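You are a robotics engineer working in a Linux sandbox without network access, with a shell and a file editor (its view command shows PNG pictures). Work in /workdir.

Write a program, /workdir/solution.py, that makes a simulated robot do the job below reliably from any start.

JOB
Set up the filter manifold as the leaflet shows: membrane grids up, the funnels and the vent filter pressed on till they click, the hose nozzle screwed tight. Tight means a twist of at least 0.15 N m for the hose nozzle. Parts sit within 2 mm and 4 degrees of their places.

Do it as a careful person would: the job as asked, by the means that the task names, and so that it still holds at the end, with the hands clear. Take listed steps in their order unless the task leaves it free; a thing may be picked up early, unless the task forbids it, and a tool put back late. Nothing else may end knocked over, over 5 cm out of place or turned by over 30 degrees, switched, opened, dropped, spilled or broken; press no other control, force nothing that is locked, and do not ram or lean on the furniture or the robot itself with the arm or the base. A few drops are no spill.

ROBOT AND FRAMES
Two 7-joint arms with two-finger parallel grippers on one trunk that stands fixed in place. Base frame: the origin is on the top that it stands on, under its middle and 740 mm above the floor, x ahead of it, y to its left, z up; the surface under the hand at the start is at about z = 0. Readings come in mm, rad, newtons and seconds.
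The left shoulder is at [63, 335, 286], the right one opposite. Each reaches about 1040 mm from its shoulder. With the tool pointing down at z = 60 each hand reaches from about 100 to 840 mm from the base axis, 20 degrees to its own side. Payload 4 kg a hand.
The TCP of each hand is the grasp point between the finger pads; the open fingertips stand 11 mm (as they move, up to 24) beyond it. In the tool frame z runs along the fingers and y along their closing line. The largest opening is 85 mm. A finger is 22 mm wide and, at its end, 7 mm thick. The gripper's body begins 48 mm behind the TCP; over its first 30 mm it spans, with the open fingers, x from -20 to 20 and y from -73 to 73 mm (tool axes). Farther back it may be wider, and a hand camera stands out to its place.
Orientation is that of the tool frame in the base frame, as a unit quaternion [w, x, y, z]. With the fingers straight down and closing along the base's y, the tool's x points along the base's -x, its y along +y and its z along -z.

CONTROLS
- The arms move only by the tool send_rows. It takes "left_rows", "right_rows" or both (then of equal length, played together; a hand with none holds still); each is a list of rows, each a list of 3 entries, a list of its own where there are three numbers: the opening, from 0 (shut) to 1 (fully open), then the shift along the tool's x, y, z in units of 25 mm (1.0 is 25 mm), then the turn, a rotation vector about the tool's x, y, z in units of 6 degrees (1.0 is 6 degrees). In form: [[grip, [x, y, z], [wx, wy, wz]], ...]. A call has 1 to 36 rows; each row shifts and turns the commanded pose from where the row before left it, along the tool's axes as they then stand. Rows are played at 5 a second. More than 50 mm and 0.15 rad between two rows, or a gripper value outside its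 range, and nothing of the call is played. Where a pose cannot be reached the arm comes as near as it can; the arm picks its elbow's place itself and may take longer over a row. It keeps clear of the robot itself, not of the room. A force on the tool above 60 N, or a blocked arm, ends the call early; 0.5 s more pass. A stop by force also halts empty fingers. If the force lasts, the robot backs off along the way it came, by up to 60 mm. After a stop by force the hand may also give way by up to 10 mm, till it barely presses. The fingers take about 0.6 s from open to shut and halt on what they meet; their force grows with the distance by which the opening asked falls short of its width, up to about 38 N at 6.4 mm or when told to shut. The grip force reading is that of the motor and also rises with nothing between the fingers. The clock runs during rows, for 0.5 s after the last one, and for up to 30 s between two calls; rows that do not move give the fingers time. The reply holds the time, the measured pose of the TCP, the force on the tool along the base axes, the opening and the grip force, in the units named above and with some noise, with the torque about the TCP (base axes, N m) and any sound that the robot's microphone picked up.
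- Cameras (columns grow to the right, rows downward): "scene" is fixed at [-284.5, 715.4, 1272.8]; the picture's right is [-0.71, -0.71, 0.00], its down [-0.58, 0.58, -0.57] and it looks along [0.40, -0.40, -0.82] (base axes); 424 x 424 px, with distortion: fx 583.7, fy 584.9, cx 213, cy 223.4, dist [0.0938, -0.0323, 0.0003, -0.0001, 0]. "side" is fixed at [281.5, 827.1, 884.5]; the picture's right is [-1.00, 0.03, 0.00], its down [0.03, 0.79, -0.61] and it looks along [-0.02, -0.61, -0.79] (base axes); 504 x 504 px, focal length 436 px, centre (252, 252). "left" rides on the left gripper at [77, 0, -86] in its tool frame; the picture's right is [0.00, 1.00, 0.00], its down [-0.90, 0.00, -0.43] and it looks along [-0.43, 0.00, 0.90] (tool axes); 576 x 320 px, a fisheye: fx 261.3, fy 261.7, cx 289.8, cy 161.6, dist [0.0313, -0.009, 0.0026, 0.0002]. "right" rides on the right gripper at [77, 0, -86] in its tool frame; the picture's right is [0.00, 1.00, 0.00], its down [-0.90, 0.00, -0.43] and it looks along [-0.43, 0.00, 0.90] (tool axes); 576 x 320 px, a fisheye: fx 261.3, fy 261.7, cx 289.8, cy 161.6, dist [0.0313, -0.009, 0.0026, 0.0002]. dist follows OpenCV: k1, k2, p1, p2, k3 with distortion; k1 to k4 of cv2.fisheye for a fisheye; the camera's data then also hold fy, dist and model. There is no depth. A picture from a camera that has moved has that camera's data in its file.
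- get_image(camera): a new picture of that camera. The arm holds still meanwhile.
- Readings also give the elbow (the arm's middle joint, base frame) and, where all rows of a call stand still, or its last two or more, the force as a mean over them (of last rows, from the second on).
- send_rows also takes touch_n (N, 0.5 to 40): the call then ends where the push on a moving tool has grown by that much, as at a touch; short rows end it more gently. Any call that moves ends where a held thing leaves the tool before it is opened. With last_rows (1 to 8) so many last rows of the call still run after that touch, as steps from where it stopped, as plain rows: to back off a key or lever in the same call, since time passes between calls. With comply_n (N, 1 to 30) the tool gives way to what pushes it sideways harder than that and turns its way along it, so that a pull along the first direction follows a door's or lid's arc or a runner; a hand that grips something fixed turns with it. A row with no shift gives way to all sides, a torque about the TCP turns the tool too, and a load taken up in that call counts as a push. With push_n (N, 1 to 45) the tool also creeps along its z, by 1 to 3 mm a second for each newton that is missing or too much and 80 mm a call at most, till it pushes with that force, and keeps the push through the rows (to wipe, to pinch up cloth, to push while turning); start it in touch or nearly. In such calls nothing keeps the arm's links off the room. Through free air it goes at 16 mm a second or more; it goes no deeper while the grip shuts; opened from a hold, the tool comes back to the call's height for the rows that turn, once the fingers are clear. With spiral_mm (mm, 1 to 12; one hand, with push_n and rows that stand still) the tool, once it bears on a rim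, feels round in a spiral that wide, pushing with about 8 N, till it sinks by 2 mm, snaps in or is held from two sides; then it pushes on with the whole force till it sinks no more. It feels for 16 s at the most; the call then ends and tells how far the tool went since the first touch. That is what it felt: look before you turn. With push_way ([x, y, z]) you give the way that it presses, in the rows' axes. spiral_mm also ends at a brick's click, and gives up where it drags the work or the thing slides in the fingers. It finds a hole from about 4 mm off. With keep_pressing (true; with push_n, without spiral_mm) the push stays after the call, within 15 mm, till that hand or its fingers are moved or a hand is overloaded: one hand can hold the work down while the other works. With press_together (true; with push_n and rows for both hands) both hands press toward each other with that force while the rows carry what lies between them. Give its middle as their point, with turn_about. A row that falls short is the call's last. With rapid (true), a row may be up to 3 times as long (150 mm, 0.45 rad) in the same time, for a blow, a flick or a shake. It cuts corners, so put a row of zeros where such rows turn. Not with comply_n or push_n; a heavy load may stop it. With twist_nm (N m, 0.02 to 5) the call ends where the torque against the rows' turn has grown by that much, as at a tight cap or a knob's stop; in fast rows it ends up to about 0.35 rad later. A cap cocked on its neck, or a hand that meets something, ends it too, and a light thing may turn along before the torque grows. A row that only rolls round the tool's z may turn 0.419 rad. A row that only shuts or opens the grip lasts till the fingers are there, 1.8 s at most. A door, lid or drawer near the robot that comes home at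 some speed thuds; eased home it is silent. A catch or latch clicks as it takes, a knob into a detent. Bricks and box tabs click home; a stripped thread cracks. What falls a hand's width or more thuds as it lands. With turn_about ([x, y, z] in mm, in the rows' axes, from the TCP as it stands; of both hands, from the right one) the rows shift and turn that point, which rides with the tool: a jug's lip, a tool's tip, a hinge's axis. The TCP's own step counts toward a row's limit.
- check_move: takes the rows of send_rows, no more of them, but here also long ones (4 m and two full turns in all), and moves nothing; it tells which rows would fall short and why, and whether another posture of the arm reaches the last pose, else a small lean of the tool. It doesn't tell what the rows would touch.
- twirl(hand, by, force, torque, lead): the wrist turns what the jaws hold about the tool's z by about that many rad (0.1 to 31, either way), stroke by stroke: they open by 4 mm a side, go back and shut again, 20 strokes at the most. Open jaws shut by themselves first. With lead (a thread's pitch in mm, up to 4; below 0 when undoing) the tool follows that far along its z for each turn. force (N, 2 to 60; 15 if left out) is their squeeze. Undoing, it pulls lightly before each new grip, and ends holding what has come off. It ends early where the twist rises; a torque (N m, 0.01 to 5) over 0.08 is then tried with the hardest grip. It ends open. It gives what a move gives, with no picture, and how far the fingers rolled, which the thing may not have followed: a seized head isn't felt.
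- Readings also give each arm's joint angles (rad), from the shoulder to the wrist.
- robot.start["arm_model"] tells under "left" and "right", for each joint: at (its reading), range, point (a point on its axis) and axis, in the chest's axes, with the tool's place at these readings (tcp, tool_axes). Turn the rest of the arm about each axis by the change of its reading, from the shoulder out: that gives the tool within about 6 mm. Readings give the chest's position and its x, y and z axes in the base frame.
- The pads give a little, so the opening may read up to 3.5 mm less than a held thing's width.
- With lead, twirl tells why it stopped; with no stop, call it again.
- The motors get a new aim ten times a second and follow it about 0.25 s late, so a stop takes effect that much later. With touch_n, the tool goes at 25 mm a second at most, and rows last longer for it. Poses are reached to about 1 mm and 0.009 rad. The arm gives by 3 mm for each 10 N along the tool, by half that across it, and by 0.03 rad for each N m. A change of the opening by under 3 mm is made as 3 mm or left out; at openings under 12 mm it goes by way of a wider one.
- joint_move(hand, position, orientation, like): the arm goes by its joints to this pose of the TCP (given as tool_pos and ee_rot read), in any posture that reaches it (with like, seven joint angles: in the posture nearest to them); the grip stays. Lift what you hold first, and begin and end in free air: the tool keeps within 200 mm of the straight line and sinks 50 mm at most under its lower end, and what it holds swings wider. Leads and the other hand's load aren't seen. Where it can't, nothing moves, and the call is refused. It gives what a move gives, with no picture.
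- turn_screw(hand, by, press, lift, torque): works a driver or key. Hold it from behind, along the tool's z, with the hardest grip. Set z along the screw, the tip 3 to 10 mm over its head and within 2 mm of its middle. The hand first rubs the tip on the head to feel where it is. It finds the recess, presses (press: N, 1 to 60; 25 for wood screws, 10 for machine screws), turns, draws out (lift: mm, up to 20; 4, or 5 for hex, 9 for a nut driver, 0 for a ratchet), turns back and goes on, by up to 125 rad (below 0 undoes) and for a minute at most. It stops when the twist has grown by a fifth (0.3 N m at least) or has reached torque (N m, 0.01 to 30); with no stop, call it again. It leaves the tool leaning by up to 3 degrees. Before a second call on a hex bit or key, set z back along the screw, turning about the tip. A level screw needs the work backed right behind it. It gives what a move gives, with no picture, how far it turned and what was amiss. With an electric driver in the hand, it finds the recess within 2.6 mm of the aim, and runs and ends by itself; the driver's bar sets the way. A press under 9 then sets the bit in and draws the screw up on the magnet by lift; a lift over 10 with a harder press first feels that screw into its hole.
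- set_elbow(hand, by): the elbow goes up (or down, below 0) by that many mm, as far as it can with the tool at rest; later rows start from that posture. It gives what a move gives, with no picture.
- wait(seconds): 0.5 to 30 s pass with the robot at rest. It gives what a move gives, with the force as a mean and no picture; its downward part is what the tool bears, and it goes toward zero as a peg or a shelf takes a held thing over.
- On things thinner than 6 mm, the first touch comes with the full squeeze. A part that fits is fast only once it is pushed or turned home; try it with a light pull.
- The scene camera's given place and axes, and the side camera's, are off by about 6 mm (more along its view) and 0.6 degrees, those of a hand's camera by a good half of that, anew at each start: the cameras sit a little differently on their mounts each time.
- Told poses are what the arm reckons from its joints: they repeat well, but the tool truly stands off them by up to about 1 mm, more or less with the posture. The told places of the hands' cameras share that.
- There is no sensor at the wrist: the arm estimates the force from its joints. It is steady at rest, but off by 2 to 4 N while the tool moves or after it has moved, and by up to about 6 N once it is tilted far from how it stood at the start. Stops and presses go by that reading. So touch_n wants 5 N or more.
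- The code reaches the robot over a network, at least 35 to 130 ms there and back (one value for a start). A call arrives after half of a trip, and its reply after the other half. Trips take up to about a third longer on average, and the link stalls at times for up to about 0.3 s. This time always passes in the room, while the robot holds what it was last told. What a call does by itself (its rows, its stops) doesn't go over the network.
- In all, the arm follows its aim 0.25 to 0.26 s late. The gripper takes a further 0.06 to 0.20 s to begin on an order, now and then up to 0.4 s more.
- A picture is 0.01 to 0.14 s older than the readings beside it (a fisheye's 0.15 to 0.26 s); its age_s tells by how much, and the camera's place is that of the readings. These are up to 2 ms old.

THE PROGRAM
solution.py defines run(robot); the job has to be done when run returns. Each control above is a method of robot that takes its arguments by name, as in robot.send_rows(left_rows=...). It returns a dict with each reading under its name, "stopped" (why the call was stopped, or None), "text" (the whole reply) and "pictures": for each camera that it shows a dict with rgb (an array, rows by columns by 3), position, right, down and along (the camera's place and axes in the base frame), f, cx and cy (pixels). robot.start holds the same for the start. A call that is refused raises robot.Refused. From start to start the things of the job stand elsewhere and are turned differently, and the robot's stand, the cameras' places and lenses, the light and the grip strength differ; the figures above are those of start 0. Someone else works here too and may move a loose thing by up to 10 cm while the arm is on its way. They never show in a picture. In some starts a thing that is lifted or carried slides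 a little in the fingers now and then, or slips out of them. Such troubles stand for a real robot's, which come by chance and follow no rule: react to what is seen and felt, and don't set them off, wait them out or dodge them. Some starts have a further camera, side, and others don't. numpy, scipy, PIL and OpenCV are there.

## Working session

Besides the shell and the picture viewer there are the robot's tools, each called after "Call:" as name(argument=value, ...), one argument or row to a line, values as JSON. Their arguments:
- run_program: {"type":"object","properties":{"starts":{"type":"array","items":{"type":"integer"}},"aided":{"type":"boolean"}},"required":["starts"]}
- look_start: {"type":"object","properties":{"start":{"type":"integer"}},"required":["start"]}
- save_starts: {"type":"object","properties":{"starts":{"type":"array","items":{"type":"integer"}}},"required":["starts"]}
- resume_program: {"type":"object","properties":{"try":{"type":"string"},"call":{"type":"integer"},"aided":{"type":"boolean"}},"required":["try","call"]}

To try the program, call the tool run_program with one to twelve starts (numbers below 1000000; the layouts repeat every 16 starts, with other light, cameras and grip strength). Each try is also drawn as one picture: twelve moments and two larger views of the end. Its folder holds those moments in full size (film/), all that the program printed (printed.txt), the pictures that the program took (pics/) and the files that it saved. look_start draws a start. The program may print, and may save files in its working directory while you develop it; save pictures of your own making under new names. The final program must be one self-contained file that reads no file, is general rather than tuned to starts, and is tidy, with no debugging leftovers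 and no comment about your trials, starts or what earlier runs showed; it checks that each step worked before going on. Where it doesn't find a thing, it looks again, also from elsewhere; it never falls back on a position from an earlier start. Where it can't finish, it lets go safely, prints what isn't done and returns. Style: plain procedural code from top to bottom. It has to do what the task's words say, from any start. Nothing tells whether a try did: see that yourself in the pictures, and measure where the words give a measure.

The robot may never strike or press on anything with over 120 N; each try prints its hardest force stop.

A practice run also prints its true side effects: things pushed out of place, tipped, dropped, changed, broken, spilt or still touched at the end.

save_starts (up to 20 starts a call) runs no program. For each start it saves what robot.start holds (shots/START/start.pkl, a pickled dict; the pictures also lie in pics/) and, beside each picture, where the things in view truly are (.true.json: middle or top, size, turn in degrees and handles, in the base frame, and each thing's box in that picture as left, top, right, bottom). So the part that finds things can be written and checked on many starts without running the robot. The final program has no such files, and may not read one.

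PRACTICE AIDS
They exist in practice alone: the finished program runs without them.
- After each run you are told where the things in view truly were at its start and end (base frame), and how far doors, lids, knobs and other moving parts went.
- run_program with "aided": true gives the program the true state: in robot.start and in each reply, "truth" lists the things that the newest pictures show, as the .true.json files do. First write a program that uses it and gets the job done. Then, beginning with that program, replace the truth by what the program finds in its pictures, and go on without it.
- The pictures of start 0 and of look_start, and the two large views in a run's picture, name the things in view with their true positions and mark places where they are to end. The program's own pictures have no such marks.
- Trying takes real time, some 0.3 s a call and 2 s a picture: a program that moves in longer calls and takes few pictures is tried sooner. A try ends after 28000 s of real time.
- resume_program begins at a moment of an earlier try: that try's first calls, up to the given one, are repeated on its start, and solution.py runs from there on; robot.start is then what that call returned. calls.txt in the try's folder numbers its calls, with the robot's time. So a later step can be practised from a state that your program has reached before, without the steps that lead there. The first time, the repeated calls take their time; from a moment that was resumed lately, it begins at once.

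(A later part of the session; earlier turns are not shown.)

```bash
cd /workdir/dev && ls -la && wc -l a_head.py b_motion.py c_vision.py d_find.py e_plan.py f_job.py hook.py && cat build.sh && cat a_head.py b_motion.py
```

```text
total 404
drwxr-xr-x 3 agent agent  4096 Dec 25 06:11 .
drwxr-xr-x 9 agent agent  4096 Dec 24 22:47 ..
-rw-r--r-- 1 agent agent  8133 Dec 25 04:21 a_head.py
-rw-r--r-- 1 agent agent  8040 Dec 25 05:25 b_motion.py
-rw-r--r-- 1 agent agent  1311 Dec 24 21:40 ba0.py
-rw-r--r-- 1 agent agent  4482 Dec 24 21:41 ba1.py
-rw-r--r-- 1 agent agent  5273 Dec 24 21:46 ba2.py
-rwxr-xr-x 1 agent agent   319 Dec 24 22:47 build.sh
-rw-r--r-- 1 agent agent 12392 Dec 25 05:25 c_vision.py
-rw-r--r-- 1 agent agent  3685 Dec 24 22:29 cal.pkl
-rw-r--r-- 1 agent agent  1072 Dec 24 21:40 cam0.py
-rw-r--r-- 1 agent agent  1399 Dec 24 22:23 col.py
-rw-r--r-- 1 agent agent  1991 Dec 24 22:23 common.py
-rw-r--r-- 1 agent agent  8314 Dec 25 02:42 d_find.py
-rw-r--r-- 1 agent agent  1198 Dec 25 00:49 digest.py
-rw-r--r-- 1 agent agent 15651 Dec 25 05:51 e_plan.py
-rw-r--r-- 1 agent agent   451 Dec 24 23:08 ed.py
-rw-r--r-- 1 agent agent 29874 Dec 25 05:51 f_job.py
-rw-r--r-- 1 agent agent  2183 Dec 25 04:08 hook.py
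-rw-r--r-- 1 agent agent  1171 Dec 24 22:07 lay.py
-rw-r--r-- 1 agent agent  1898 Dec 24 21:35 lib0.py
-rw-r--r-- 1 agent agent  5872 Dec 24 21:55 lib1.py
drwxr-xr-x 2 agent agent  4096 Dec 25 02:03 old
-rw-r--r-- 1 agent agent   818 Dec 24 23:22 sh.py
-rw-r--r-- 1 agent agent   931 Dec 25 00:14 su.py
-rw-r--r-- 1 agent agent   822 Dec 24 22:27 t1.py
-rw-r--r-- 1 agent agent  1228 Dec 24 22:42 t10.py
-rw-r--r-- 1 agent agent  1013 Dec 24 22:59 t11.py
-rw-r--r-- 1 agent agent   400 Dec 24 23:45 t12.py
-rw-r--r-- 1 agent agent   529 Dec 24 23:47 t13.py
-rw-r--r-- 1 agent agent   841 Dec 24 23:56 t14.py
-rw-r--r-- 1 agent agent   837 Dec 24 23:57 t15.py
-rw-r--r-- 1 agent agent  1805 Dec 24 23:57 t16.py
-rw-r--r-- 1 agent agent   761 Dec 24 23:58 t17.py
-rw-r--r-- 1 agent agent  2200 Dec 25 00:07 t18.py
-rw-r--r-- 1 agent agent   775 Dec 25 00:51 t19.py
-rw-r--r-- 1 agent agent   716 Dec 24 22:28 t2.py
-rw-r--r-- 1 agent agent   348 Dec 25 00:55 t20.py
-rw-r--r-- 1 agent agent   908 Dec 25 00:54 t21.py
-rw-r--r-- 1 agent agent   961 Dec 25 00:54 t22.py
-rw-r--r-- 1 agent agent  1084 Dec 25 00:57 t23.py
-rw-r--r-- 1 agent agent   905 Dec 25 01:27 t24.py
-rw-r--r-- 1 agent agent  2464 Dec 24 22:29 t3.py
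-rw-r--r-- 1 agent agent   419 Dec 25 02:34 t30.py
-rw-r--r-- 1 agent agent  1275 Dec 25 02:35 t31.py
-rw-r--r-- 1 agent agent  1696 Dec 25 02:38 t32.py
-rw-r--r-- 1 agent agent   618 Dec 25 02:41 t33.py
-rw-r--r-- 1 agent agent  1178 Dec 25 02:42 t34.py
-rw-r--r-- 1 agent agent  1897 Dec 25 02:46 t35.py
-rw-r--r-- 1 agent agent   647 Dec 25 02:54 t36.py
-rw-r--r-- 1 agent agent  1312 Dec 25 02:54 t37.py
-rw-r--r-- 1 agent agent  1190 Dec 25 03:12 t38.py
-rw-r--r-- 1 agent agent   592 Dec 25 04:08 t39.py
-rw-r--r-- 1 agent agent   876 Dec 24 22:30 t4.py
-rw-r--r-- 1 agent agent   596 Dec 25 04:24 t40.py
-rw-r--r-- 1 agent agent   683 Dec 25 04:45 t41.py
-rw-r--r-- 1 agent agent   573 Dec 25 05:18 t42.py
-rw-r--r-- 1 agent agent   971 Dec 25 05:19 t43.py
-rw-r--r-- 1 agent agent   835 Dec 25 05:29 t44.py
-rw-r--r-- 1 agent agent  1996 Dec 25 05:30 t45.py
-rw-r--r-- 1 agent agent   572 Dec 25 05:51 t46.py
-rw-r--r-- 1 agent agent   644 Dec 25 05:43 t47.py
-rw-r--r-- 1 agent agent   738 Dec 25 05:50 t48.py
-rw-r--r-- 1 agent agent  1780 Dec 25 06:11 t49.py
-rw-r--r-- 1 agent agent   340 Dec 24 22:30 t5.py
-rw-r--r-- 1 agent agent  1125 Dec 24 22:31 t6.py
-rw-r--r-- 1 agent agent   968 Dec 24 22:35 t7.py
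-rw-r--r-- 1 agent agent   591 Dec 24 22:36 t8.py
-rw-r--r-- 1 agent agent   415 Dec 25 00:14 t9.py
-rw-r--r-- 1 agent agent  4300 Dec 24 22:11 t_survey.py
-rw-r--r-- 1 agent agent  5212 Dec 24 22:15 t_survey2.py
-rw-r--r-- 1 agent agent  2637 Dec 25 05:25 vt.py
-rw-r--r-- 1 agent agent  1072 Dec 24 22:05 walls.py
-rw-r--r-- 1 agent agent  1333 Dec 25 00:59 x_drop.py
-rw-r--r-- 1 agent agent   106 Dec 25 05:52 x_first.py
-rw-r--r-- 1 agent agent  1931 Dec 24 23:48 x_jm.py
-rw-r--r-- 1 agent agent  1096 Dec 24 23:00 x_screw.py
-rw-r--r-- 1 agent agent  2144 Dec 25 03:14 x_under.py
-rw-r--r-- 1 agent agent  1514 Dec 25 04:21 x_unw.py
  169 a_head.py
  186 b_motion.py
  225 c_vision.py
  160 d_find.py
  293 e_plan.py
  651 f_job.py
   46 hook.py
 1730 total
#!/bin/bash
cd /workdir/dev
if [ "$1" = final ]; then cat a_head.py b_motion.py c_vision.py d_find.py e_plan.py f_job.py | grep -v '#D$' > ../solution.py
else cat a_head.py b_motion.py c_vision.py d_find.py e_plan.py f_job.py hook.py $1 > ../solution.py; fi
python3 -m py_compile ../solution.py && wc -l ../solution.py
"""Sets up the filter manifold: hose nozzle, vent filter, bungs, bases, membranes, funnels.

Lengths are in mm and angles in degrees. A tool pose is [x, y, z, yaw, lean, roll]: yaw is the
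heading of the hand's camera side, and a positive lean lifts that side. Every part is a body of
revolution, given by its foot (the middle of its underside) and its axis.
"""
from types import SimpleNamespace as Record

import cv2
import numpy as np
from scipy.optimize import least_squares
from scipy.spatial.transform import Rotation

HANDS = ('left', 'right')
OTHER = {'left': 'right', 'right': 'left'}
SIDE = {'left': 1, 'right': -1}
COLUMN = {'left': np.array([60., 330.]), 'right': np.array([60., -330.])}
UP = np.array([0., 0., 1.])
FLIP = np.diag([1., -1., -1.])
CAMERA = np.array([77., 0., -86.])  # in the tool frame
WRIST = 309.5  # behind the TCP
TRAVEL_HEIGHT = 300
SWING_HEIGHT = 380  # height at which an arm may change its posture
MEETING = np.array([370., 0., 400.])  # where a part passes from hand to hand
HOVER = 55  # height over a grip from which the part is looked at
SPARE = 14  # how much wider than a part the fingers open
STROKE = 45  # turn of one screwing stroke
THREAD = 1170  # turn that takes the hose nozzle over its whole thread
TWIST = 0.2  # N m to which the hose nozzle is tightened

# outline: the cut through the body as (radius, height); rings: the circles that show as edges;
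# tinted: circles that show its colour.
SHAPES = {
    'cup': Record(
        outline=[(0, 85), (12.6, 85), (12.6, 100.5), (14, 102), (18, 102), (18, 78.5), (0, 78.5)],
        rings=[(18, 102), (12.6, 100.5), (18, 78.5)], colour='grey', tinted=[(15.5, 102)]),
    'stud': Record(
        outline=[(0, 79), (5, 79), (5, 68), (11, 68), (11, 58), (0, 58)],
        rings=[(5, 79), (11, 68)], colour='grey', tinted=[(3, 79), (8, 68)]),
    'socket': Record(
        outline=[(0, 63), (4.2, 63), (4.2, 74.5), (5.5, 76), (9.2, 76), (9.2, 58), (0, 58)],
        rings=[(9.2, 76), (4.3, 74.5)], colour='grey', tinted=[(7, 76)]),
    'hose nozzle': Record(
        outline=[(0, 30), (3.3, 30), (3.3, 42), (5.2, 42), (5.5, 20), (14, 16), (14, 0), (0, 0)],
        rings=[(14, 16), (14, 0), (5.2, 42), (3.3, 42)], colour='yellow', tinted=[(10, 8), (3, 27)]),
    'vent filter': Record(
        outline=[(0, 45), (3.3, 45), (3.3, 29), (19, 27), (19, 17), (3.3, 15), (3.3, 0), (0, 0)],
        rings=[(19, 27), (19, 17), (3.3, 45)], colour='yellow', tinted=[(16, 22)]),
    'bung': Record(
        outline=[(4.7, 0), (4.7, 29), (5.5, 30), (17.4, 30), (17.4, 15), (11.7, 15), (11.3, 0)],
        rings=[(17.4, 30), (5.1, 29.4), (17.3, 15.2), (11.3, 0), (4.7, 0)], colour='red', tinted=[(14, 22), (9, 7)]),
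    'filter base': Record(
        outline=[(0, 43), (21, 43), (21, 46), (23.9, 46), (23.9, 32), (4, 32), (4, 0), (0, 0)],
        rings=[(23.8, 46), (21, 45.8), (23.9, 32), (3.2, 43.4)], colour='white', tinted=[(20, 39), (10, 39)]),
    'membrane': Record(
        outline=[(0, 6), (20, 6), (20, 0), (0, 0)],
        rings=[(20, 6), (20, 0)], colour='white', tinted=[(17, 3), (8, 3)]),
    'covered base': Record(
        outline=[(0, 6), (20, 6), (20, 3), (23.9, 3), (23.9, -11), (0, -11)],
        rings=[(20, 6), (23.8, 3), (23.9, -11)], colour='white', tinted=[(17, 6), (8, 6)]),
    'funnel': Record(
        outline=[(0, 10.3), (27.3, 10.3), (28.5, 68), (27.1, 0), (0, 0)],
        rings=[(28.5, 68), (26.6, 68), (27.1, 0), (27.2, 10), (17.8, 10.3)], colour='clear', tinted=[(25, 8), (25, 60)]),
}

# width: across the gripped band; band: the heights of that band; low: the lowest place for a
# fingertip; waist: the height at which it is held for turning over; stands: the foot's height where
# the part is laid out; entry, bears and seat: the foot's height where it passes its support's rim,
# where it comes to bear and where it is home; clear: the least score that counts as seeing it.
PARTS = {
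    'hose nozzle': Record(width=28, band=(0, 16), low=2, waist=8, stands=0, entry=79, bears=73, seat=68, clear=0.4),
    'vent filter': Record(width=38, band=(17, 27), low=15, waist=22, stands=5, entry=76, bears=64, seat=63, clear=0.4),
    'bung': Record(width=35, band=(15, 30), low=17, waist=22, stands=0, entry=102, bears=86, seat=86, clear=0.4),
    'filter base': Record(width=48, band=(32, 46), low=27, waist=39, stands=5, entry=116, bears=88, seat=88, clear=0.5),
    'membrane': Record(width=40, band=(0, 6), low=0.5, waist=3, stands=22, entry=134, bears=133.5, seat=131, clear=0.7),
    'funnel': Record(width=57, band=(42, 68), low=42, waist=24, stands=0, entry=137, bears=128.5, seat=127, clear=0.35),
}
RESTING = ('bung', 'filter base', 'membrane')  # the parts that neither click nor screw on
RIMS = {'vent filter': 12, 'funnel': 27.5}  # the parts that click, and the radius at which their top bears a finger

# What stands under each laid-out part: a block's half length, half width and top, and a post's radius and top.
STANDS = {'vent filter': ([0, 0, 0], 35, 18), 'filter base': ([33, 25, 26], 0, 0), 'membrane': ([33, 25, 7], 13, 22)}

# Half of the manifold's pipe and one of its legs, as boxes (low and high corner) in its own frame.
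BODY = [([-9, -10.5, 33], [200, 10.5, 63]), ([-9, -15, 37.5], [200, 15, 63]),
        ([192, -50, 0], [208, 50, 30]), ([192, -34, 0], [208, 34, 70])]

# Ports go by their distance from the manifold's middle toward the vent.
PORTS = {-165: 'stud', -100: 'cup', 0: 'cup', 100: 'cup', 165: 'socket'}
STACKS = {'stud': ['hose nozzle'], 'socket': ['vent filter'], 'cup': ['bung', 'filter base', 'membrane', 'funnel']}
STEPS = [(kind, port) for kind in PARTS for port, name in PORTS.items() if kind in STACKS[name]]

# Places (x, y, yaw) from which the left hand looks over its side of the table, in rounds; the right hand mirrors them.
LOOKOUTS = [[(300, 110, 0), (300, 330, 0), (270, 540, 0)],
            [(130, 600, 70), (430, 480, 20), (230, 150, -70)],
            [(400, 0, -30), (400, 280, 120), (330, 660, 40)]]

job = Record()


# ---------------------------------------------------------------- geometry

def wrap(angle):
    return (angle + 180) % 360 - 180


def unit(vector):
    return vector / (np.linalg.norm(vector, axis=-1, keepdims=True) + 1e-12)


def heading(angle):
    return np.stack([np.cos(np.radians(angle)), np.sin(np.radians(angle)), 0 * np.asarray(angle)], -1)


def angle_between(a, b):
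    return np.degrees(np.arccos(np.clip(a @ b, -1, 1)))


def turn_about_z(angle):
    return Rotation.from_euler('z', angle, degrees=True).as_matrix()


def grid(*ranges):
    return np.stack(np.meshgrid(*ranges, indexing='ij'), -1).reshape(-1, len(ranges)).astype(float)


def frame_of(axis):
    """The base axes, tipped the shortest way till their z lies along the given axis."""
    hinge = unit(np.cross(UP, axis) + [1e-7, 0, 0])
    return Rotation.from_rotvec(hinge * angle_between(axis, UP), degrees=True).as_matrix()


def circles(rings, count):
    spokes = heading(np.arange(count) * 360 / count)
    return np.vstack([radius * spokes + height * UP for radius, height in rings])


def hull_of(kind, foot, axis):
    """Points on the circles of a body's outline, circle by circle."""
    return foot + circles(SHAPES[kind].outline, 24) @ frame_of(axis).T


def middle_of(kind):
    return np.mean([height for _, height in SHAPES[kind].tinted])


def centre_of(thing):
    return thing.foot + middle_of(thing.kind) * thing.axis


def axes_of(pose):
    angles = np.asarray(pose, float)[..., 3:] * [1, -1, 1]
    return Rotation.from_euler('ZYX', angles, degrees=True).as_matrix() @ FLIP


def pose_of(place, axes):
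    x, y, z = np.moveaxis(axes, -1, 0)
    angles = [np.arctan2(x[..., 1], x[..., 0]), np.arcsin(x[..., 2].clip(-1, 1)), np.arctan2(-y[..., 2], -z[..., 2])]
    return np.concatenate([place, np.degrees(np.stack(angles, -1))], -1)


def bearing(hand, place):
    offset = np.asarray(place)[..., :2] - COLUMN[hand]
    return np.degrees(np.arctan2(offset[..., 1], offset[..., 0]))


def fingertip(width):
    """How far the fingertips stand beyond the TCP at this opening."""
    return np.sqrt(57.15 ** 2 - (width / 2 - 4.9) ** 2) - 32


# ---------------------------------------------------------------- moving

def reading(hand, name):
    return np.array(job.reply[f'{hand}_{name}'], float)


def tool_pose(hand):
    axes = Rotation.from_quat(np.roll(reading(hand, 'ee_rot'), -1)).as_matrix()
    return pose_of(reading(hand, 'tool_pos'), axes)


def shifted(pose, shift):
    return pose + np.concatenate([shift, 0 * shift], -1)


def gap_to(hand, goal):
    gap = goal - tool_pose(hand)
    return np.append(gap[:3], wrap(gap[3:]))


def still_rows(hand, count):
    return [[job.opening[hand] / 85, [0, 0, 0], [0, 0, 0]]] * count


def rows_through(hand, poses, step, turn=7):
    """Rows that follow the line through the poses, in steps of at most so many mm and degrees."""
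    change = np.diff(poses, axis=0)
    turning = np.hypot(change[:, 4], np.abs(change[:, 3]) + np.abs(change[:, 5]))
    effort = np.maximum(np.linalg.norm(change[:, :3], axis=1) / step, turning / turn)
    total = np.append(0, np.cumsum(effort + 1e-9))
    marks = np.linspace(0, total[-1], int(total[-1]) + 2)
    poses = np.stack([np.interp(marks, total, column) for column in np.transpose(poses)], 1)
    axes = axes_of(poses)
    shifts = np.einsum('nij,ni->nj', axes[:-1], np.diff(poses[:, :3], axis=0)) / 25
    turns = Rotation.from_matrix(axes[:-1].transpose(0, 2, 1) @ axes[1:]).as_rotvec(degrees=True) / 6
    return [[job.opening[hand] / 85, shift.tolist(), turn.tolist()] for shift, turn in zip(shifts, turns)]


def rows_to(hand, goals, step, turn=7):
    poses = np.vstack([tool_pose(hand), goals])
    poses[:, 3:] = np.unwrap(poses[:, 3:], period=360, axis=0)
    return rows_through(hand, poses, step, turn)


def send(hand, rows, **options):
    """Plays the rows; gives why they were stopped, or None."""
    for first in range(0, len(rows), 36):
        job.reply = job.robot.send_rows(**{f'{hand}_rows': rows[first:first + 36]}, **options)
        job.clicked |= any(sound in job.reply['text'] for sound in ('snap', 'click'))
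        if job.reply['stopped']:
            break
    if 'left the tool' in (job.reply['stopped'] or ''):
        job.lost_at = reading(hand, 'tool_pos')
        say('  SLIP', job.lost_at)  #D
    return job.reply['stopped']


def move(hand, goals, step=20, **options):
    return send(hand, rows_to(hand, goals, step) + still_rows(hand, 1), **options)


def nudge(hand, shift, step=20, **options):
    return move(hand, shifted(tool_pose(hand), shift), step, **options)


def settle(hand, goal):
    """Goes to the pose and works off what the joints leave of the way."""
    stopped = move(hand, goal, 10)
    for _ in range(5):
        gap = gap_to(hand, goal)
        if stopped or (np.hypot(gap[0], gap[1]) < 0.35 and abs(gap[2]) < 0.6 and np.abs(gap[4:]).max() < 0.5):
            break
        stopped = move(hand, tool_pose(hand) + 0.6 * gap)
    return stopped


def set_opening(hand, width):
    job.opening[hand] = float(np.clip(width, 0, 85))
    send(hand, still_rows(hand, 2))


def natural_joints(hand, poses):
    """The joint angles that reach the poses with the elbow at its highest, and how far the wrist
    then stands from the shoulder, in all and seen from above."""
    axes = axes_of(poses)
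    wrist = poses[..., :3] - WRIST * axes[..., 2]
    out, rise = np.linalg.norm(wrist[..., :2] - COLUMN[hand], axis=-1), wrist[..., 2] - 286
    span = np.hypot(out, rise)
    elbow = np.degrees(np.arccos(np.clip((span ** 2 - 421 ** 2 - 314 ** 2) / (2 * 421 * 314), -1, 1)))
    inner = np.arccos(np.clip((span ** 2 + 421 ** 2 - 314 ** 2) / (2 * 421 * span), -1, 1))
    shoulder, swing = np.degrees(np.arctan2(out, rise) - inner), bearing(hand, wrist)
    forearm = Rotation.from_euler('ZY', np.stack([swing, shoulder + elbow], -1), degrees=True).as_matrix()
    rest = np.swapaxes(forearm, -1, -2) @ axes * [-1, -1, 1]
    first, bend, roll = np.degrees([np.arctan2(rest[..., 1, 2], rest[..., 0, 2]), np.arccos(rest[..., 2, 2].clip(-1, 1)),
                                    np.arctan2(rest[..., 2, 1], -rest[..., 2, 0])])
    side = SIDE[hand]
    return np.stack([-side * swing, shoulder, 0 * swing, elbow, side * first, bend, side * roll], -1), span, out


def swing_to(hand, pose):
    """Goes by the joints to a pose in free air, in the arm's natural posture; says whether it got there."""
    turn = np.roll(Rotation.from_matrix(axes_of(pose)).as_quat(), 1)
    try:
        job.reply = job.robot.joint_move(hand=hand, position=pose[:3].tolist(), orientation=turn.tolist(),
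                                         like=np.radians(natural_joints(hand, pose)[0]).tolist())
    except job.robot.Refused:
        say('  swing refused', pose)  #D
        return False
    return not job.reply['stopped']


def raise_elbow(hand):
    """Turning the tool swings the elbow aside; this brings it back up."""
    highest = 286 + 421 * np.cos(np.radians(natural_joints(hand, tool_pose(hand))[0][1]))
    sag = highest - reading(hand, 'elbow')[2]
    if sag > 25:
        job.reply = job.robot.set_elbow(hand=hand, by=float(sag - 5))


def crossing(hand, start, goal):
    """Poses from start to goal that keep off the columns and the mast and don't wind the wrist up."""
    goal, joints = np.array(goal, float), np.degrees(reading(hand, 'joint angles'))
    wound = -SIDE[hand] * (joints[4] + joints[6])
    wound += wrap(start[3] - bearing(hand, start) - wound)
    goal[3] = start[3] - wound - bearing(hand, start) + bearing(hand, goal) + wrap(goal[3] - bearing(hand, goal))
    poses = np.linspace(start, goal, 60)
    for centre in (COLUMN[hand] + WRIST * axes_of(poses)[:, :2, 2], *COLUMN.values(), np.zeros(2)):
        offset = poses[:, :2] - centre
        gap = np.linalg.norm(offset, axis=1)
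        wanted = np.maximum(gap, np.minimum(200, np.linspace(gap[0], gap[-1], len(gap))))
        poses[:, :2] = centre + offset * (wanted / gap)[:, None]
    return poses


def overhead(pose, height=TRAVEL_HEIGHT):
    """The way from a pose near the work up to this height: back along the tool, then straight up."""
    axes = axes_of(pose)
    back = np.clip((height - pose[..., 2:3]) / -axes[..., 2, 2:], 0, 140)
    clear = shifted(pose, -back * axes[..., 2])
    return np.stack([clear, shifted(clear, np.maximum(height - clear[..., 2:3], 0) * UP)])


def straighten(hand):
    """Brings an empty arm whose shoulder has turned over back to its natural posture. That is done near
    the column, where the hand swings least, and off the first joint's stop."""
    if move(hand, overhead(tool_pose(hand), SWING_HEIGHT), 35):
        return
    start, first = tool_pose(hand), np.degrees(reading(hand, 'joint angles')[0])
    turn = SIDE[hand] * (first - np.clip(first, -140, 140))
    place = COLUMN[hand] + 220 * heading(bearing(hand, start) + turn)[:2]
    stage = np.array([*place, SWING_HEIGHT, start[3] + turn, 0, 0])
    if not send(hand, rows_through(hand, crossing(hand, start, stage), 25)):
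        swing_to(hand, stage)
    say('  straightened', first, joints_of(hand))  #D


def travel(hand, goal, height=TRAVEL_HEIGHT):
    """Goes up, across and down to the pose; gives why it was stopped, or None."""
    if job.busy == OTHER[hand]:
        park(OTHER[hand])
    job.busy = hand
    if job.opening[hand] and abs(reading(hand, 'joint angles')[2]) > 2:
        straighten(hand)
        height = TRAVEL_HEIGHT
    start, goal = tool_pose(hand), np.array(goal, float)
    up, down = overhead(start, height), np.vstack([overhead(goal, height)[::-1], goal])
    across = crossing(hand, up[-1], down[0])
    down[:, 3] = across[-1, 3]
    stopped = send(hand, rows_through(hand, np.vstack([start, up, across]), 40 if job.opening[hand] else 25))
    if not stopped:
        raise_elbow(hand)
        stopped = move(hand, down, 35)
    if not stopped and np.abs(gap_to(hand, goal)).max() > 8:
        return 'fell short'
    return stopped


def parking_pose(hand):
    return np.array([170, SIDE[hand] * 620, 330, SIDE[hand] * 70, 0, 0.])


def park(hand):
    travel(hand, parking_pose(hand))
    job.busy = None
```

```bash
cd /workdir/dev && cat c_vision.py d_find.py
```

```text
# ---------------------------------------------------------------- pictures

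def eye_of(view, mount):
    """The camera's place and axes, corrected by the shift and turn of its mount."""
    turn = Rotation.from_rotvec(mount[3:], degrees=True).as_matrix()
    return view.place + view.axes @ mount[:3], view.axes @ turn


def project(view, points, eye=None):
    place, axes = eye or view.eye
    x, y, z = np.moveaxis((points - place) @ axes, -1, 0)
    radius = np.hypot(x, y) + 1e-9
    angle = np.arctan2(radius, z)
    scale = angle * np.polyval(view.lens, angle * angle) / radius
    return np.stack([x * scale, y * scale], -1) * view.focal + view.centre


def sample(layer, pixels):
    """Values of a picture layer; whatever lies outside takes the value of the border."""
    rows = np.clip(np.rint(pixels[..., 1]), 0, layer.shape[0] - 1).astype(int)
    columns = np.clip(np.rint(pixels[..., 0]), 0, layer.shape[1] - 1).astype(int)
    return layer[rows, columns]


def ramp(value, low, high):
    return np.clip((value - low) / (high - low), 0, 1)


def without(view, bodies, margin):
    """The view with the convex bodies (sets of points) masked out."""
    hidden = np.zeros(view.free.shape, np.uint8)
    for body in bodies:
        hull = cv2.convexHull(np.rint(project(view, body)).astype(np.int32))
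        cv2.fillConvexPoly(hidden, hull, 1)
    hidden = cv2.dilate(hidden, np.ones((2 * margin + 1, 2 * margin + 1), np.uint8))
    return Record(**{**vars(view), 'free': view.free & (hidden == 0)})


def camera_of(picture, hand, pose, width):
    """A view that holds no more than the camera of this picture, with the fingers masked out."""
    rows, columns = np.indices(picture['rgb'].shape[:2])
    free = np.hypot(columns - picture['cx'], rows - picture['cy']) < 275
    free[:3] = free[-3:] = False
    axes = Rotation.from_matrix(np.array([picture[name] for name in ('right', 'down', 'along')]).T)
    view = Record(hand=hand, pose=pose, width=width, free=free, place=np.array(picture['position'], float),
                  axes=axes.as_matrix(), lens=np.append(np.array(picture['dist'])[::-1], 1),
                  focal=np.array([picture['f'], picture['fy']]), centre=np.array([picture['cx'], picture['cy']]))
    view.eye = eye_of(view, job.mount[hand])
    half, tip = width / 2, fingertip(width)
    pad = np.vstack([grid([-11.5, 11.5], [half, half + 8], [tip]),
                     grid([-11.5, 11.5], [half, half + 17], [tip - 20, tip - 38])])
    links = np.vstack([grid([-19, 17], [half + 5, half + 34], [tip - 40]), grid([-19, 17], [8, half + 34], [-50])])
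    bodies = [body * [1, side, 1] for body in (pad, links) for side in (1, -1)]
    bodies.append(grid([-20, 20], [-40, 0, 40], [-48, -70]))
    return without(view, [pose[:3] + body @ axes_of(pose).T for body in bodies], 2)


def table_colour(view, rgb):
    """The colour of the table, as the bluer half of it shows in this camera's pictures so far."""
    pixels = project(view, grid(np.arange(0, 381, 10), np.arange(-650, 651, 10), [0]))
    colours, known = sample(rgb, pixels)[sample(view.free, pixels)], job.table_colours[view.hand]
    if len(colours) > 300:
        blueness = colours[:, 2] - colours[:, 0]
        known.append(np.median(colours[blueness >= np.percentile(blueness, 40)], axis=0))
    return np.median(known or [[120, 140, 150]], axis=0).astype(np.float32)


def view_of(picture, hand, pose, width):
    """A picture with its camera, its colours relative to the table's, its edge directions and its colour cues."""
    view, rgb = camera_of(picture, hand, pose, width), picture['rgb'].astype(np.float32)
    view.rgb = cv2.GaussianBlur(rgb / table_colour(view, rgb), (0, 0), 0.5)
    dx, dy = (cv2.Sobel(view.rgb, -1, *order, scale=1 / 8) for order in ((1, 0), (0, 1)))
    xx, yy, xy = (cv2.GaussianBlur(product.sum(2), (0, 0), 0.7) for product in (dx * dx, dy * dy, dx * dy))
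    view.directions = np.stack([xx - yy, 2 * xy], -1) / (xx + yy + 0.05 ** 2)[..., None]
    red, green, blue = np.moveaxis(view.rgb + 0.05, -1, 0)
    pale = ramp(red / blue, 1.9, 1.6)
    lined = cv2.GaussianBlur(np.linalg.norm(cv2.GaussianBlur(view.directions, (0, 0), 1), axis=2), (0, 0), 4)
    view.cues = {'red': ramp(red / green, 1.7, 2.0),
                 'yellow': ramp(green / blue, 1.5, 2.0) * ramp(red / green, 1.9, 1.7),
                 'white': pale * ramp(red / blue, 1.1, 1.2) * ramp(green, 0.7, 1.1),
                 'grey': pale * ramp(red / blue, 1.02, 1.12),
                 'clear': ramp(lined, 0.12, 0.24) * ramp(red / blue, 1.3, 1.2) * ramp(green, 0.45, 0.6)}
    return view


def squeezed(view, pose, ratio):
    """The view in which a round body looks as it does when a hand at this pose squashes it to this ratio."""
    tool, axes = pose[:3], axes_of(pose)
    squash = axes * [1, ratio, 1] @ axes.T
    return Record(**{**vars(view), 'eye': (tool + np.linalg.solve(squash, view.eye[0] - tool), squash @ view.eye[1])})


def look(hand):
    picture = job.robot.get_image(camera=hand)['pictures'][hand]
    return view_of(picture, hand, tool_pose(hand), float(reading(hand, 'grip_width')))


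# ---------------------------------------------------------------- fitting shapes to pictures

def edges_of(view, kind, foot, axis):
    """Points on the edges of a body that face the camera, from its foot, and their normals in the picture."""
    shape, frame = SHAPES[kind], frame_of(axis)
    eye = (view.eye[0] - foot) @ frame
    points, tangents = [], []
    for radius, height in shape.rings:
        spokes = heading(np.linspace(0, 360, int(8 + 1.8 * radius), endpoint=False))
        points.append(radius * spokes + height * UP)
        tangents.append(np.cross(UP, spokes))
    for (r0, z0), (r1, z1) in zip(shape.outline, np.roll(shape.outline, -1, axis=0)):
        if z0 - z1 > 5 and min(r0, r1) > 0:
            cosine = (r0 - (r1 - r0) / (z1 - z0) * (z0 - eye[2])) / (np.hypot(eye[0], eye[1]) + 1e-6)
            for side in (1, -1) if abs(cosine) < 0.8 else ():
                spoke = heading(np.degrees(np.arctan2(eye[1], eye[0]) + side * np.arccos(cosine)))
                start, end = r0 * spoke + z0 * UP, r1 * spoke + z1 * UP
                points.append(np.linspace(start, end, 2 + int((z0 - z1) / 4))[1:-1])
                tangents.append(np.tile(unit(end - start), (len(points[-1]), 1)))
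    points, tangents = np.vstack(points), np.vstack(tangents)
    solid = np.zeros((500, 200), np.uint8)
    cv2.fillPoly(solid, [np.rint(4 * (np.array(shape.outline) + [0, 2])).astype(np.int32)], 1)
    solid = cv2.erode(solid, np.ones((3, 3), np.uint8))
    rays = points[:, None] + unit(eye - points)[:, None] * np.arange(1.5, 80, 0.8)[:, None]
    seen = ~sample(solid, 4 * np.stack([np.hypot(rays[..., 0], rays[..., 1]), rays[..., 2] + 2], -1)).any(1)
    points, tangents = points[seen] @ frame.T, tangents[seen] @ frame.T
    along = unit(project(view, foot + points + 0.1 * tangents) - project(view, foot + points))
    return points, along[:, ::-1] * [1, -1]


def edge_match(views, kind, feet, axis):
    """How well the body's edges show in the views, for each of these nearby feet (0 to 1)."""
    total = count = least = 0
    for view in views:
        points, normals = edges_of(view, kind, feet.mean(0), axis)
        pixels = project(view, feet[:, None] + points)
        free = sample(view.free, pixels)
        wanted = np.stack([normals[:, 0] ** 2 - normals[:, 1] ** 2, 2 * normals[:, 0] * normals[:, 1]], -1)
        total = total + ((sample(view.directions, pixels) * wanted).sum(2) * free).sum(1)
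        count = count + free.sum(1)
        least += 0.5 * len(points)
    return total / np.maximum(count, least)


def match(views, kind, feet, axis):
    """The edge match, lowered where the body's colour doesn't show."""
    shape = SHAPES[kind]
    tinted = circles(shape.tinted, 12) @ frame_of(axis).T
    total = count = 0
    for view in views:
        pixels = project(view, feet[:, None] + tinted)
        free = sample(view.free, pixels)
        total, count = total + (sample(view.cues[shape.colour], pixels) * free).sum(1), count + free.sum(1)
    enough = 0.5 if shape.colour in ('grey', 'clear') else 0.8
    return edge_match(views, kind, feet, axis) * ramp(total / np.maximum(count, 1), 0, enough)


def refine(views, kind, foot, axis, shifts, turns=()):
    """Moves the body onto the nearest edges. Shifts and turns are the ways it may move, each as
    long as its likely size. Gives the foot, the axis and the share of its edges that were met."""
    ways = np.array([[*way, 0, 0, 0] for way in shifts] + [[0, 0, 0, *np.radians(way)] for way in turns])
    middle = np.mean([height for _, height in SHAPES[kind].rings])
    moved, share = np.zeros(len(ways)), 0
    for reach in (2.5, 2, 1.5, 1, 0.8):
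        slopes, misses, clear = [], [], []
        for view in views:
            points, normals = edges_of(view, kind, foot, axis)
            pixels = project(view, foot + points)
            free = sample(view.free, pixels)
            if not free.any():
                continue
            points, normals, pixels = points[free], normals[free], pixels[free]
            steps = np.arange(-45, 46) / 10
            lines = (pixels[:, None] + normals[:, None] * steps[:, None]).astype(np.float32)
            values = cv2.remap(view.rgb, lines[..., 0], lines[..., 1], cv2.INTER_CUBIC)
            contrast = np.linalg.norm(values[:, 10:] - values[:, :-10], axis=2)
            peaks = contrast[:, 1:-1] * (contrast[:, 1:-1] >= np.maximum(contrast[:, :-2], contrast[:, 2:]))
            best = (peaks * np.exp(-0.5 * (steps[6:-6] / reach) ** 2)).argmax(1)
            miss, strength = steps[6:-6][best], peaks[np.arange(len(best)), best]
            motions = ways[:, None, :3] + np.cross(ways[:, None, 3:], points - middle * axis)
            slopes.append(((project(view, foot + points + 0.01 * motions) - pixels) * normals).sum(2).T / 0.01)
            misses.append(miss)
            clear.append(ramp(strength, 0.03, 0.1))
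        if not slopes:
            break
        slopes, misses, clear = np.vstack(slopes), np.concatenate(misses), np.concatenate(clear)
        weights = clear / (1 + (misses / (0.6 * reach)) ** 2) ** 2
        step = np.linalg.solve(slopes.T @ (slopes * weights[:, None]) + np.eye(len(ways)),
                               slopes.T @ (weights * misses) - moved)
        moved += step
        turned = Rotation.from_rotvec(step @ ways[:, 3:]).apply(axis)
        foot, axis = foot + step @ ways[:, :3] + middle * (axis - turned), turned
        share = clear @ ramp(np.abs(misses), 1.4, 0.6) / max(len(clear), 15)
    return foot, axis, share


def grid_shows(view, face, axis):
    """Whether a membrane's grid shows on this face, as waves of its pitch; None if the face is hidden."""
    spots = grid(np.arange(-16, 16, 0.5), np.arange(-16, 16, 0.5), [0]).reshape(64, 64, 3)
    pixels = project(view, face + spots @ frame_of(axis).T).astype(np.float32)
    weights = sample(view.free, pixels) * ramp(np.linalg.norm(spots, axis=2), 17, 12)
    if weights.mean() < 0.2:
        return None
    shade = cv2.remap(view.rgb.mean(2), pixels[..., 0], pixels[..., 1], cv2.INTER_CUBIC)
    waves = np.abs(np.fft.fft2((shade - cv2.GaussianBlur(shade, (0, 0), 3)) * weights, (128, 128)))
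    rates = np.fft.fftfreq(128, 0.5)
    waves = waves[np.abs(np.hypot(rates[:, None], rates) - 0.32) < 0.05]
    say('  grid', waves.max() / np.median(waves))  #D
    return bool(waves.max() > 7 * np.median(waves))


def ring_shows(views, foot, axis):
    """Whether a funnel's blue ring shows at this end of it rather than at the other."""
    ends = foot + circles([(27.5, 5), (27.5, 63)], 48) @ frame_of(axis).T
    colours = np.stack([sample(view.rgb, project(view, ends)) + 0.05 for view in views], 1)
    free = np.stack([sample(view.free, project(view, ends)) for view in views], 1)
    blueness = ramp(colours[..., 0] / colours[..., 2], 0.95, 0.6) * free
    say('  ring', blueness[:48].sum(), blueness[48:].sum())  #D
    return blueness[:48].sum() >= blueness[48:].sum()


def drain_shows(view, face, axis):
    """Whether this face has the dark hole of a filter base in its middle."""
    hole, ring = (sample(view.rgb[..., 1], project(view, face + circles([(radius, 0)], 12) @ frame_of(axis).T))
                  for radius in (1.5, 9))
    return hole.min() < 0.6 * np.median(ring)


# ---------------------------------------------------------------- finding things

def nearest_views(views, place, count):
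    """The nearest views in which neither the fingers nor an arm's column hide this place."""
    usable = []
    for view in views:
        ray = np.linspace(place, view.place, 20)
        hidden = any((np.linalg.norm(ray[:, :2] - column, axis=1) < 50).any() for column in COLUMN.values())
        if not hidden and sample(view.free, project(view, place + circles([(15, 0)], 6))).sum() >= 4:
            usable.append(view)
    return sorted(usable, key=lambda view: np.linalg.norm(view.place - place))[:count]


def coloured_patches(views, kind, height):
    """Middles of the 30 mm squares of the table over which the colour of this kind shows."""
    xs, ys = np.arange(-57, 600, 6), np.arange(-837, 840, 6)
    places = grid(xs, ys, [height])
    total = weight = 0
    for view in views:
        pixels = project(view, places)
        counts = sample(view.free, pixels) / np.linalg.norm(places - view.place, axis=1) ** 2
        total, weight = total + counts * sample(view.cues[SHAPES[kind].colour], pixels), weight + counts
    level = cv2.blur((total / (weight + 1e-9)).reshape(len(xs), len(ys)), (3, 3))
    level = level.reshape(-1, 5, len(ys) // 5, 5).max(axis=(1, 3))
    return grid(xs[2::5], ys[2::5], [height])[level.ravel() > 0.45]


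def best_near(views, kind, foot, axis, reach, step):
    """The best matching foot within a level square round the given one, and its score."""
    offsets = np.arange(-reach, reach + 0.01, step)
    feet = foot + grid(offsets, offsets, [0])
    scores = match(views, kind, feet, axis)
    return scores.max(), feet[scores.argmax()]


def find_all(views, kind, rests, patches, view_count):
    """Things of this kind over the patches, the clearest first. A rest is an axis and a foot height."""
    found = []
    for patch in patches:
        near = nearest_views(views, patch, view_count)
        for axis, height in rests if near else ():
            foot = np.append((patch - middle_of(kind) * axis)[:2], height)
            score, foot = best_near(near, kind, foot, axis, 15, 2)
            score *= (len(near) / view_count) ** 0.25
            found.append(Record(kind=kind, foot=foot, axis=axis, port=None, score=score))
    kept = []
    for thing in sorted(found, key=lambda thing: -thing.score):
        if thing.score > 0.15 and all(np.linalg.norm(centre_of(thing) - centre_of(other)) > 25 for other in kept):
            kept.append(thing)
    return kept


def rests_of(kind):
    """The axes and foot heights with which a part can rest on the table or in its stand."""
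    outline = np.array(SHAPES[kind].outline, np.float32)
    hull = cv2.convexHull(np.vstack([outline, outline * np.float32([-1, 1])]))[:, 0].astype(float)
    rests = [(UP, PARTS[kind].stands)] if PARTS[kind].stands else []
    for start, end in zip(hull, np.roll(hull, -1, axis=0)):
        outward = unit(end - start)[::-1] * [1, -1]
        if np.linalg.norm(end - start) > 12 and outward[0] > -0.01:
            headings = heading(np.arange(0, 360, 20 if outward[0] > 0.01 else 360))
            rests += [(outward[0] * way - outward[1] * UP, outward @ start) for way in headings]
    return rests


def fit_freely(views, kind, place):
    """The best fitting pose of a part that lies in any way near this place."""
    blurred = [Record(**{**vars(view), 'directions': cv2.GaussianBlur(view.directions, (0, 0), 2)}) for view in views]
    centres = place + grid(np.arange(-18, 19, 3), np.arange(-18, 19, 3), np.arange(-15, 26, 5))
    guesses, fits = [], []
    for tilt in np.radians(np.arange(0, 91 if kind == 'membrane' else 181, 15)):
        for way in heading(np.linspace(0, 360, int(1 + 26 * np.sin(tilt)), endpoint=False)):
            axis = np.sin(tilt) * way + np.cos(tilt) * UP
            feet = centres - middle_of(kind) * axis
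            feet = feet[feet[:, 2] > -3 - hull_of(kind, 0, axis)[:, 2].min()]
            if len(feet):
                scores = match(blurred, kind, feet, axis)
                guesses.append((scores.max(), feet[scores.argmax()], axis))
    for _, foot, axis in sorted(guesses, key=lambda guess: -guess[0])[:20]:
        for _ in range(2):
            foot, axis, _ = refine(views, kind, foot, axis, 3 * np.eye(3), 8 * frame_of(axis).T[:2])
        fits.append(Record(kind=kind, foot=foot, axis=axis, port=None, score=match(views, kind, foot[None], axis)[0]))
    return max(fits, key=lambda fit: fit.score)


def port_place(offset, manifold=None):
    """Where a port stands on the table, by its distance from the manifold's middle toward the vent."""
    x, y, angle = job.manifold if manifold is None else manifold
    return np.array([x, y, 0]) + np.multiply.outer(offset, heading(angle))


def find_manifold(views):
    """The manifold's x, y and heading, from three cups in a row 100 mm apart; None if there are none."""
    cups = find_all(views, 'cup', [(UP, 0)], coloured_patches(views, 'cup', 102), 1)[:12]
    best, manifold = 0.9, None
    for first in cups:
        for last in cups:
            span, middle = last.foot - first.foot, (last.foot + first.foot) / 2
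            if abs(np.linalg.norm(span) - 200) < 14 and span[1] > 0:
                score = first.score + last.score + max(
                    cup.score * (np.linalg.norm(cup.foot - middle) < 10) for cup in cups)
                if score > best:
                    best, manifold = score, np.append(middle[:2], np.degrees(np.arctan2(span[1], span[0])))
    return manifold


def calibrate(hand, views):
    """Fits the camera's mount and the manifold to the cups in the views; says whether they agree."""
    for reach in (14, 5, 3):
        sightings = []
        for view in views:
            for offset in (-100, 0, 100):
                top = port_place(offset) + 102 * UP
                if nearest_views([view], top, 1) and angle_between(unit(view.place - top), UP) < 52:
                    _, foot = best_near([view], 'cup', port_place(offset), UP, reach, 1)
                    foot, _, share = refine([view], 'cup', foot, UP, np.diag([5, 5, reach / 2]))
                    if share > 0.45:
                        sightings.append((view, offset, project(view, foot + 102 * UP)))
        if len(sightings) < 6:
            return False

        def misses(values):
            errors = [(project(view, port_place(offset, values[6:]) + 102 * UP, eye_of(view, values[:6])) - pixel)
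                      * np.linalg.norm(view.place - port_place(offset) - 102 * UP) / view.focal
                      for view, offset, pixel in sightings]
            return np.concatenate([*errors, values[:6] / [16, 16, 16, 1, 1, 1]])

        fit = least_squares(misses, np.concatenate([job.mount[hand], job.manifold]), loss='soft_l1', f_scale=0.7)
        job.mount[hand], job.manifold = fit.x[:6], fit.x[6:]
        for view in views:
            view.eye = eye_of(view, job.mount[hand])
    return np.median(np.abs(fit.fun[:-6])) < 0.7


def leaflet_frame(leaflet):
    """The middle of the leaflet's front edge, and its axes: backward, along that edge, up."""
    return np.append(leaflet[:2], 0), np.stack([heading(leaflet[2]), heading(leaflet[2] + 90), UP], 1)


def find_leaflet(views):
    """The x and y of the middle of the leaflet's front edge, and the heading of its slope."""
    paper = grid([8, 30, 60], np.linspace(-200, 200, 7), [0])
    paper[:, 2] = 1.38 * paper[:, 0]
    beside = np.vstack([grid([-10], np.linspace(-200, 200, 7), [0]), grid([0], [-225, 225], [0])])
    places = grid(np.arange(330, 560, 8), np.arange(-480, 481, 16), [0])
    best, leaflet = -np.inf, None
    for angle in range(-24, 25, 3):
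        points = places[:, None] + np.vstack([paper, beside]) @ leaflet_frame([0, 0, angle])[1].T
        total = count = 0
        for view in views:
            pixels = project(view, points)
            free = sample(view.free, pixels)
            total, count = total + free * (sample(view.cues['white'], pixels) - 0.4), count + free
        level = total / np.maximum(count, 1)
        scores = level[:, :len(paper)].sum(1) - 2 * level[:, len(paper):].sum(1)
        if scores.max() > best:
            best, leaflet = scores.max(), np.append(places[scores.argmax(), :2], angle)
    return leaflet
```

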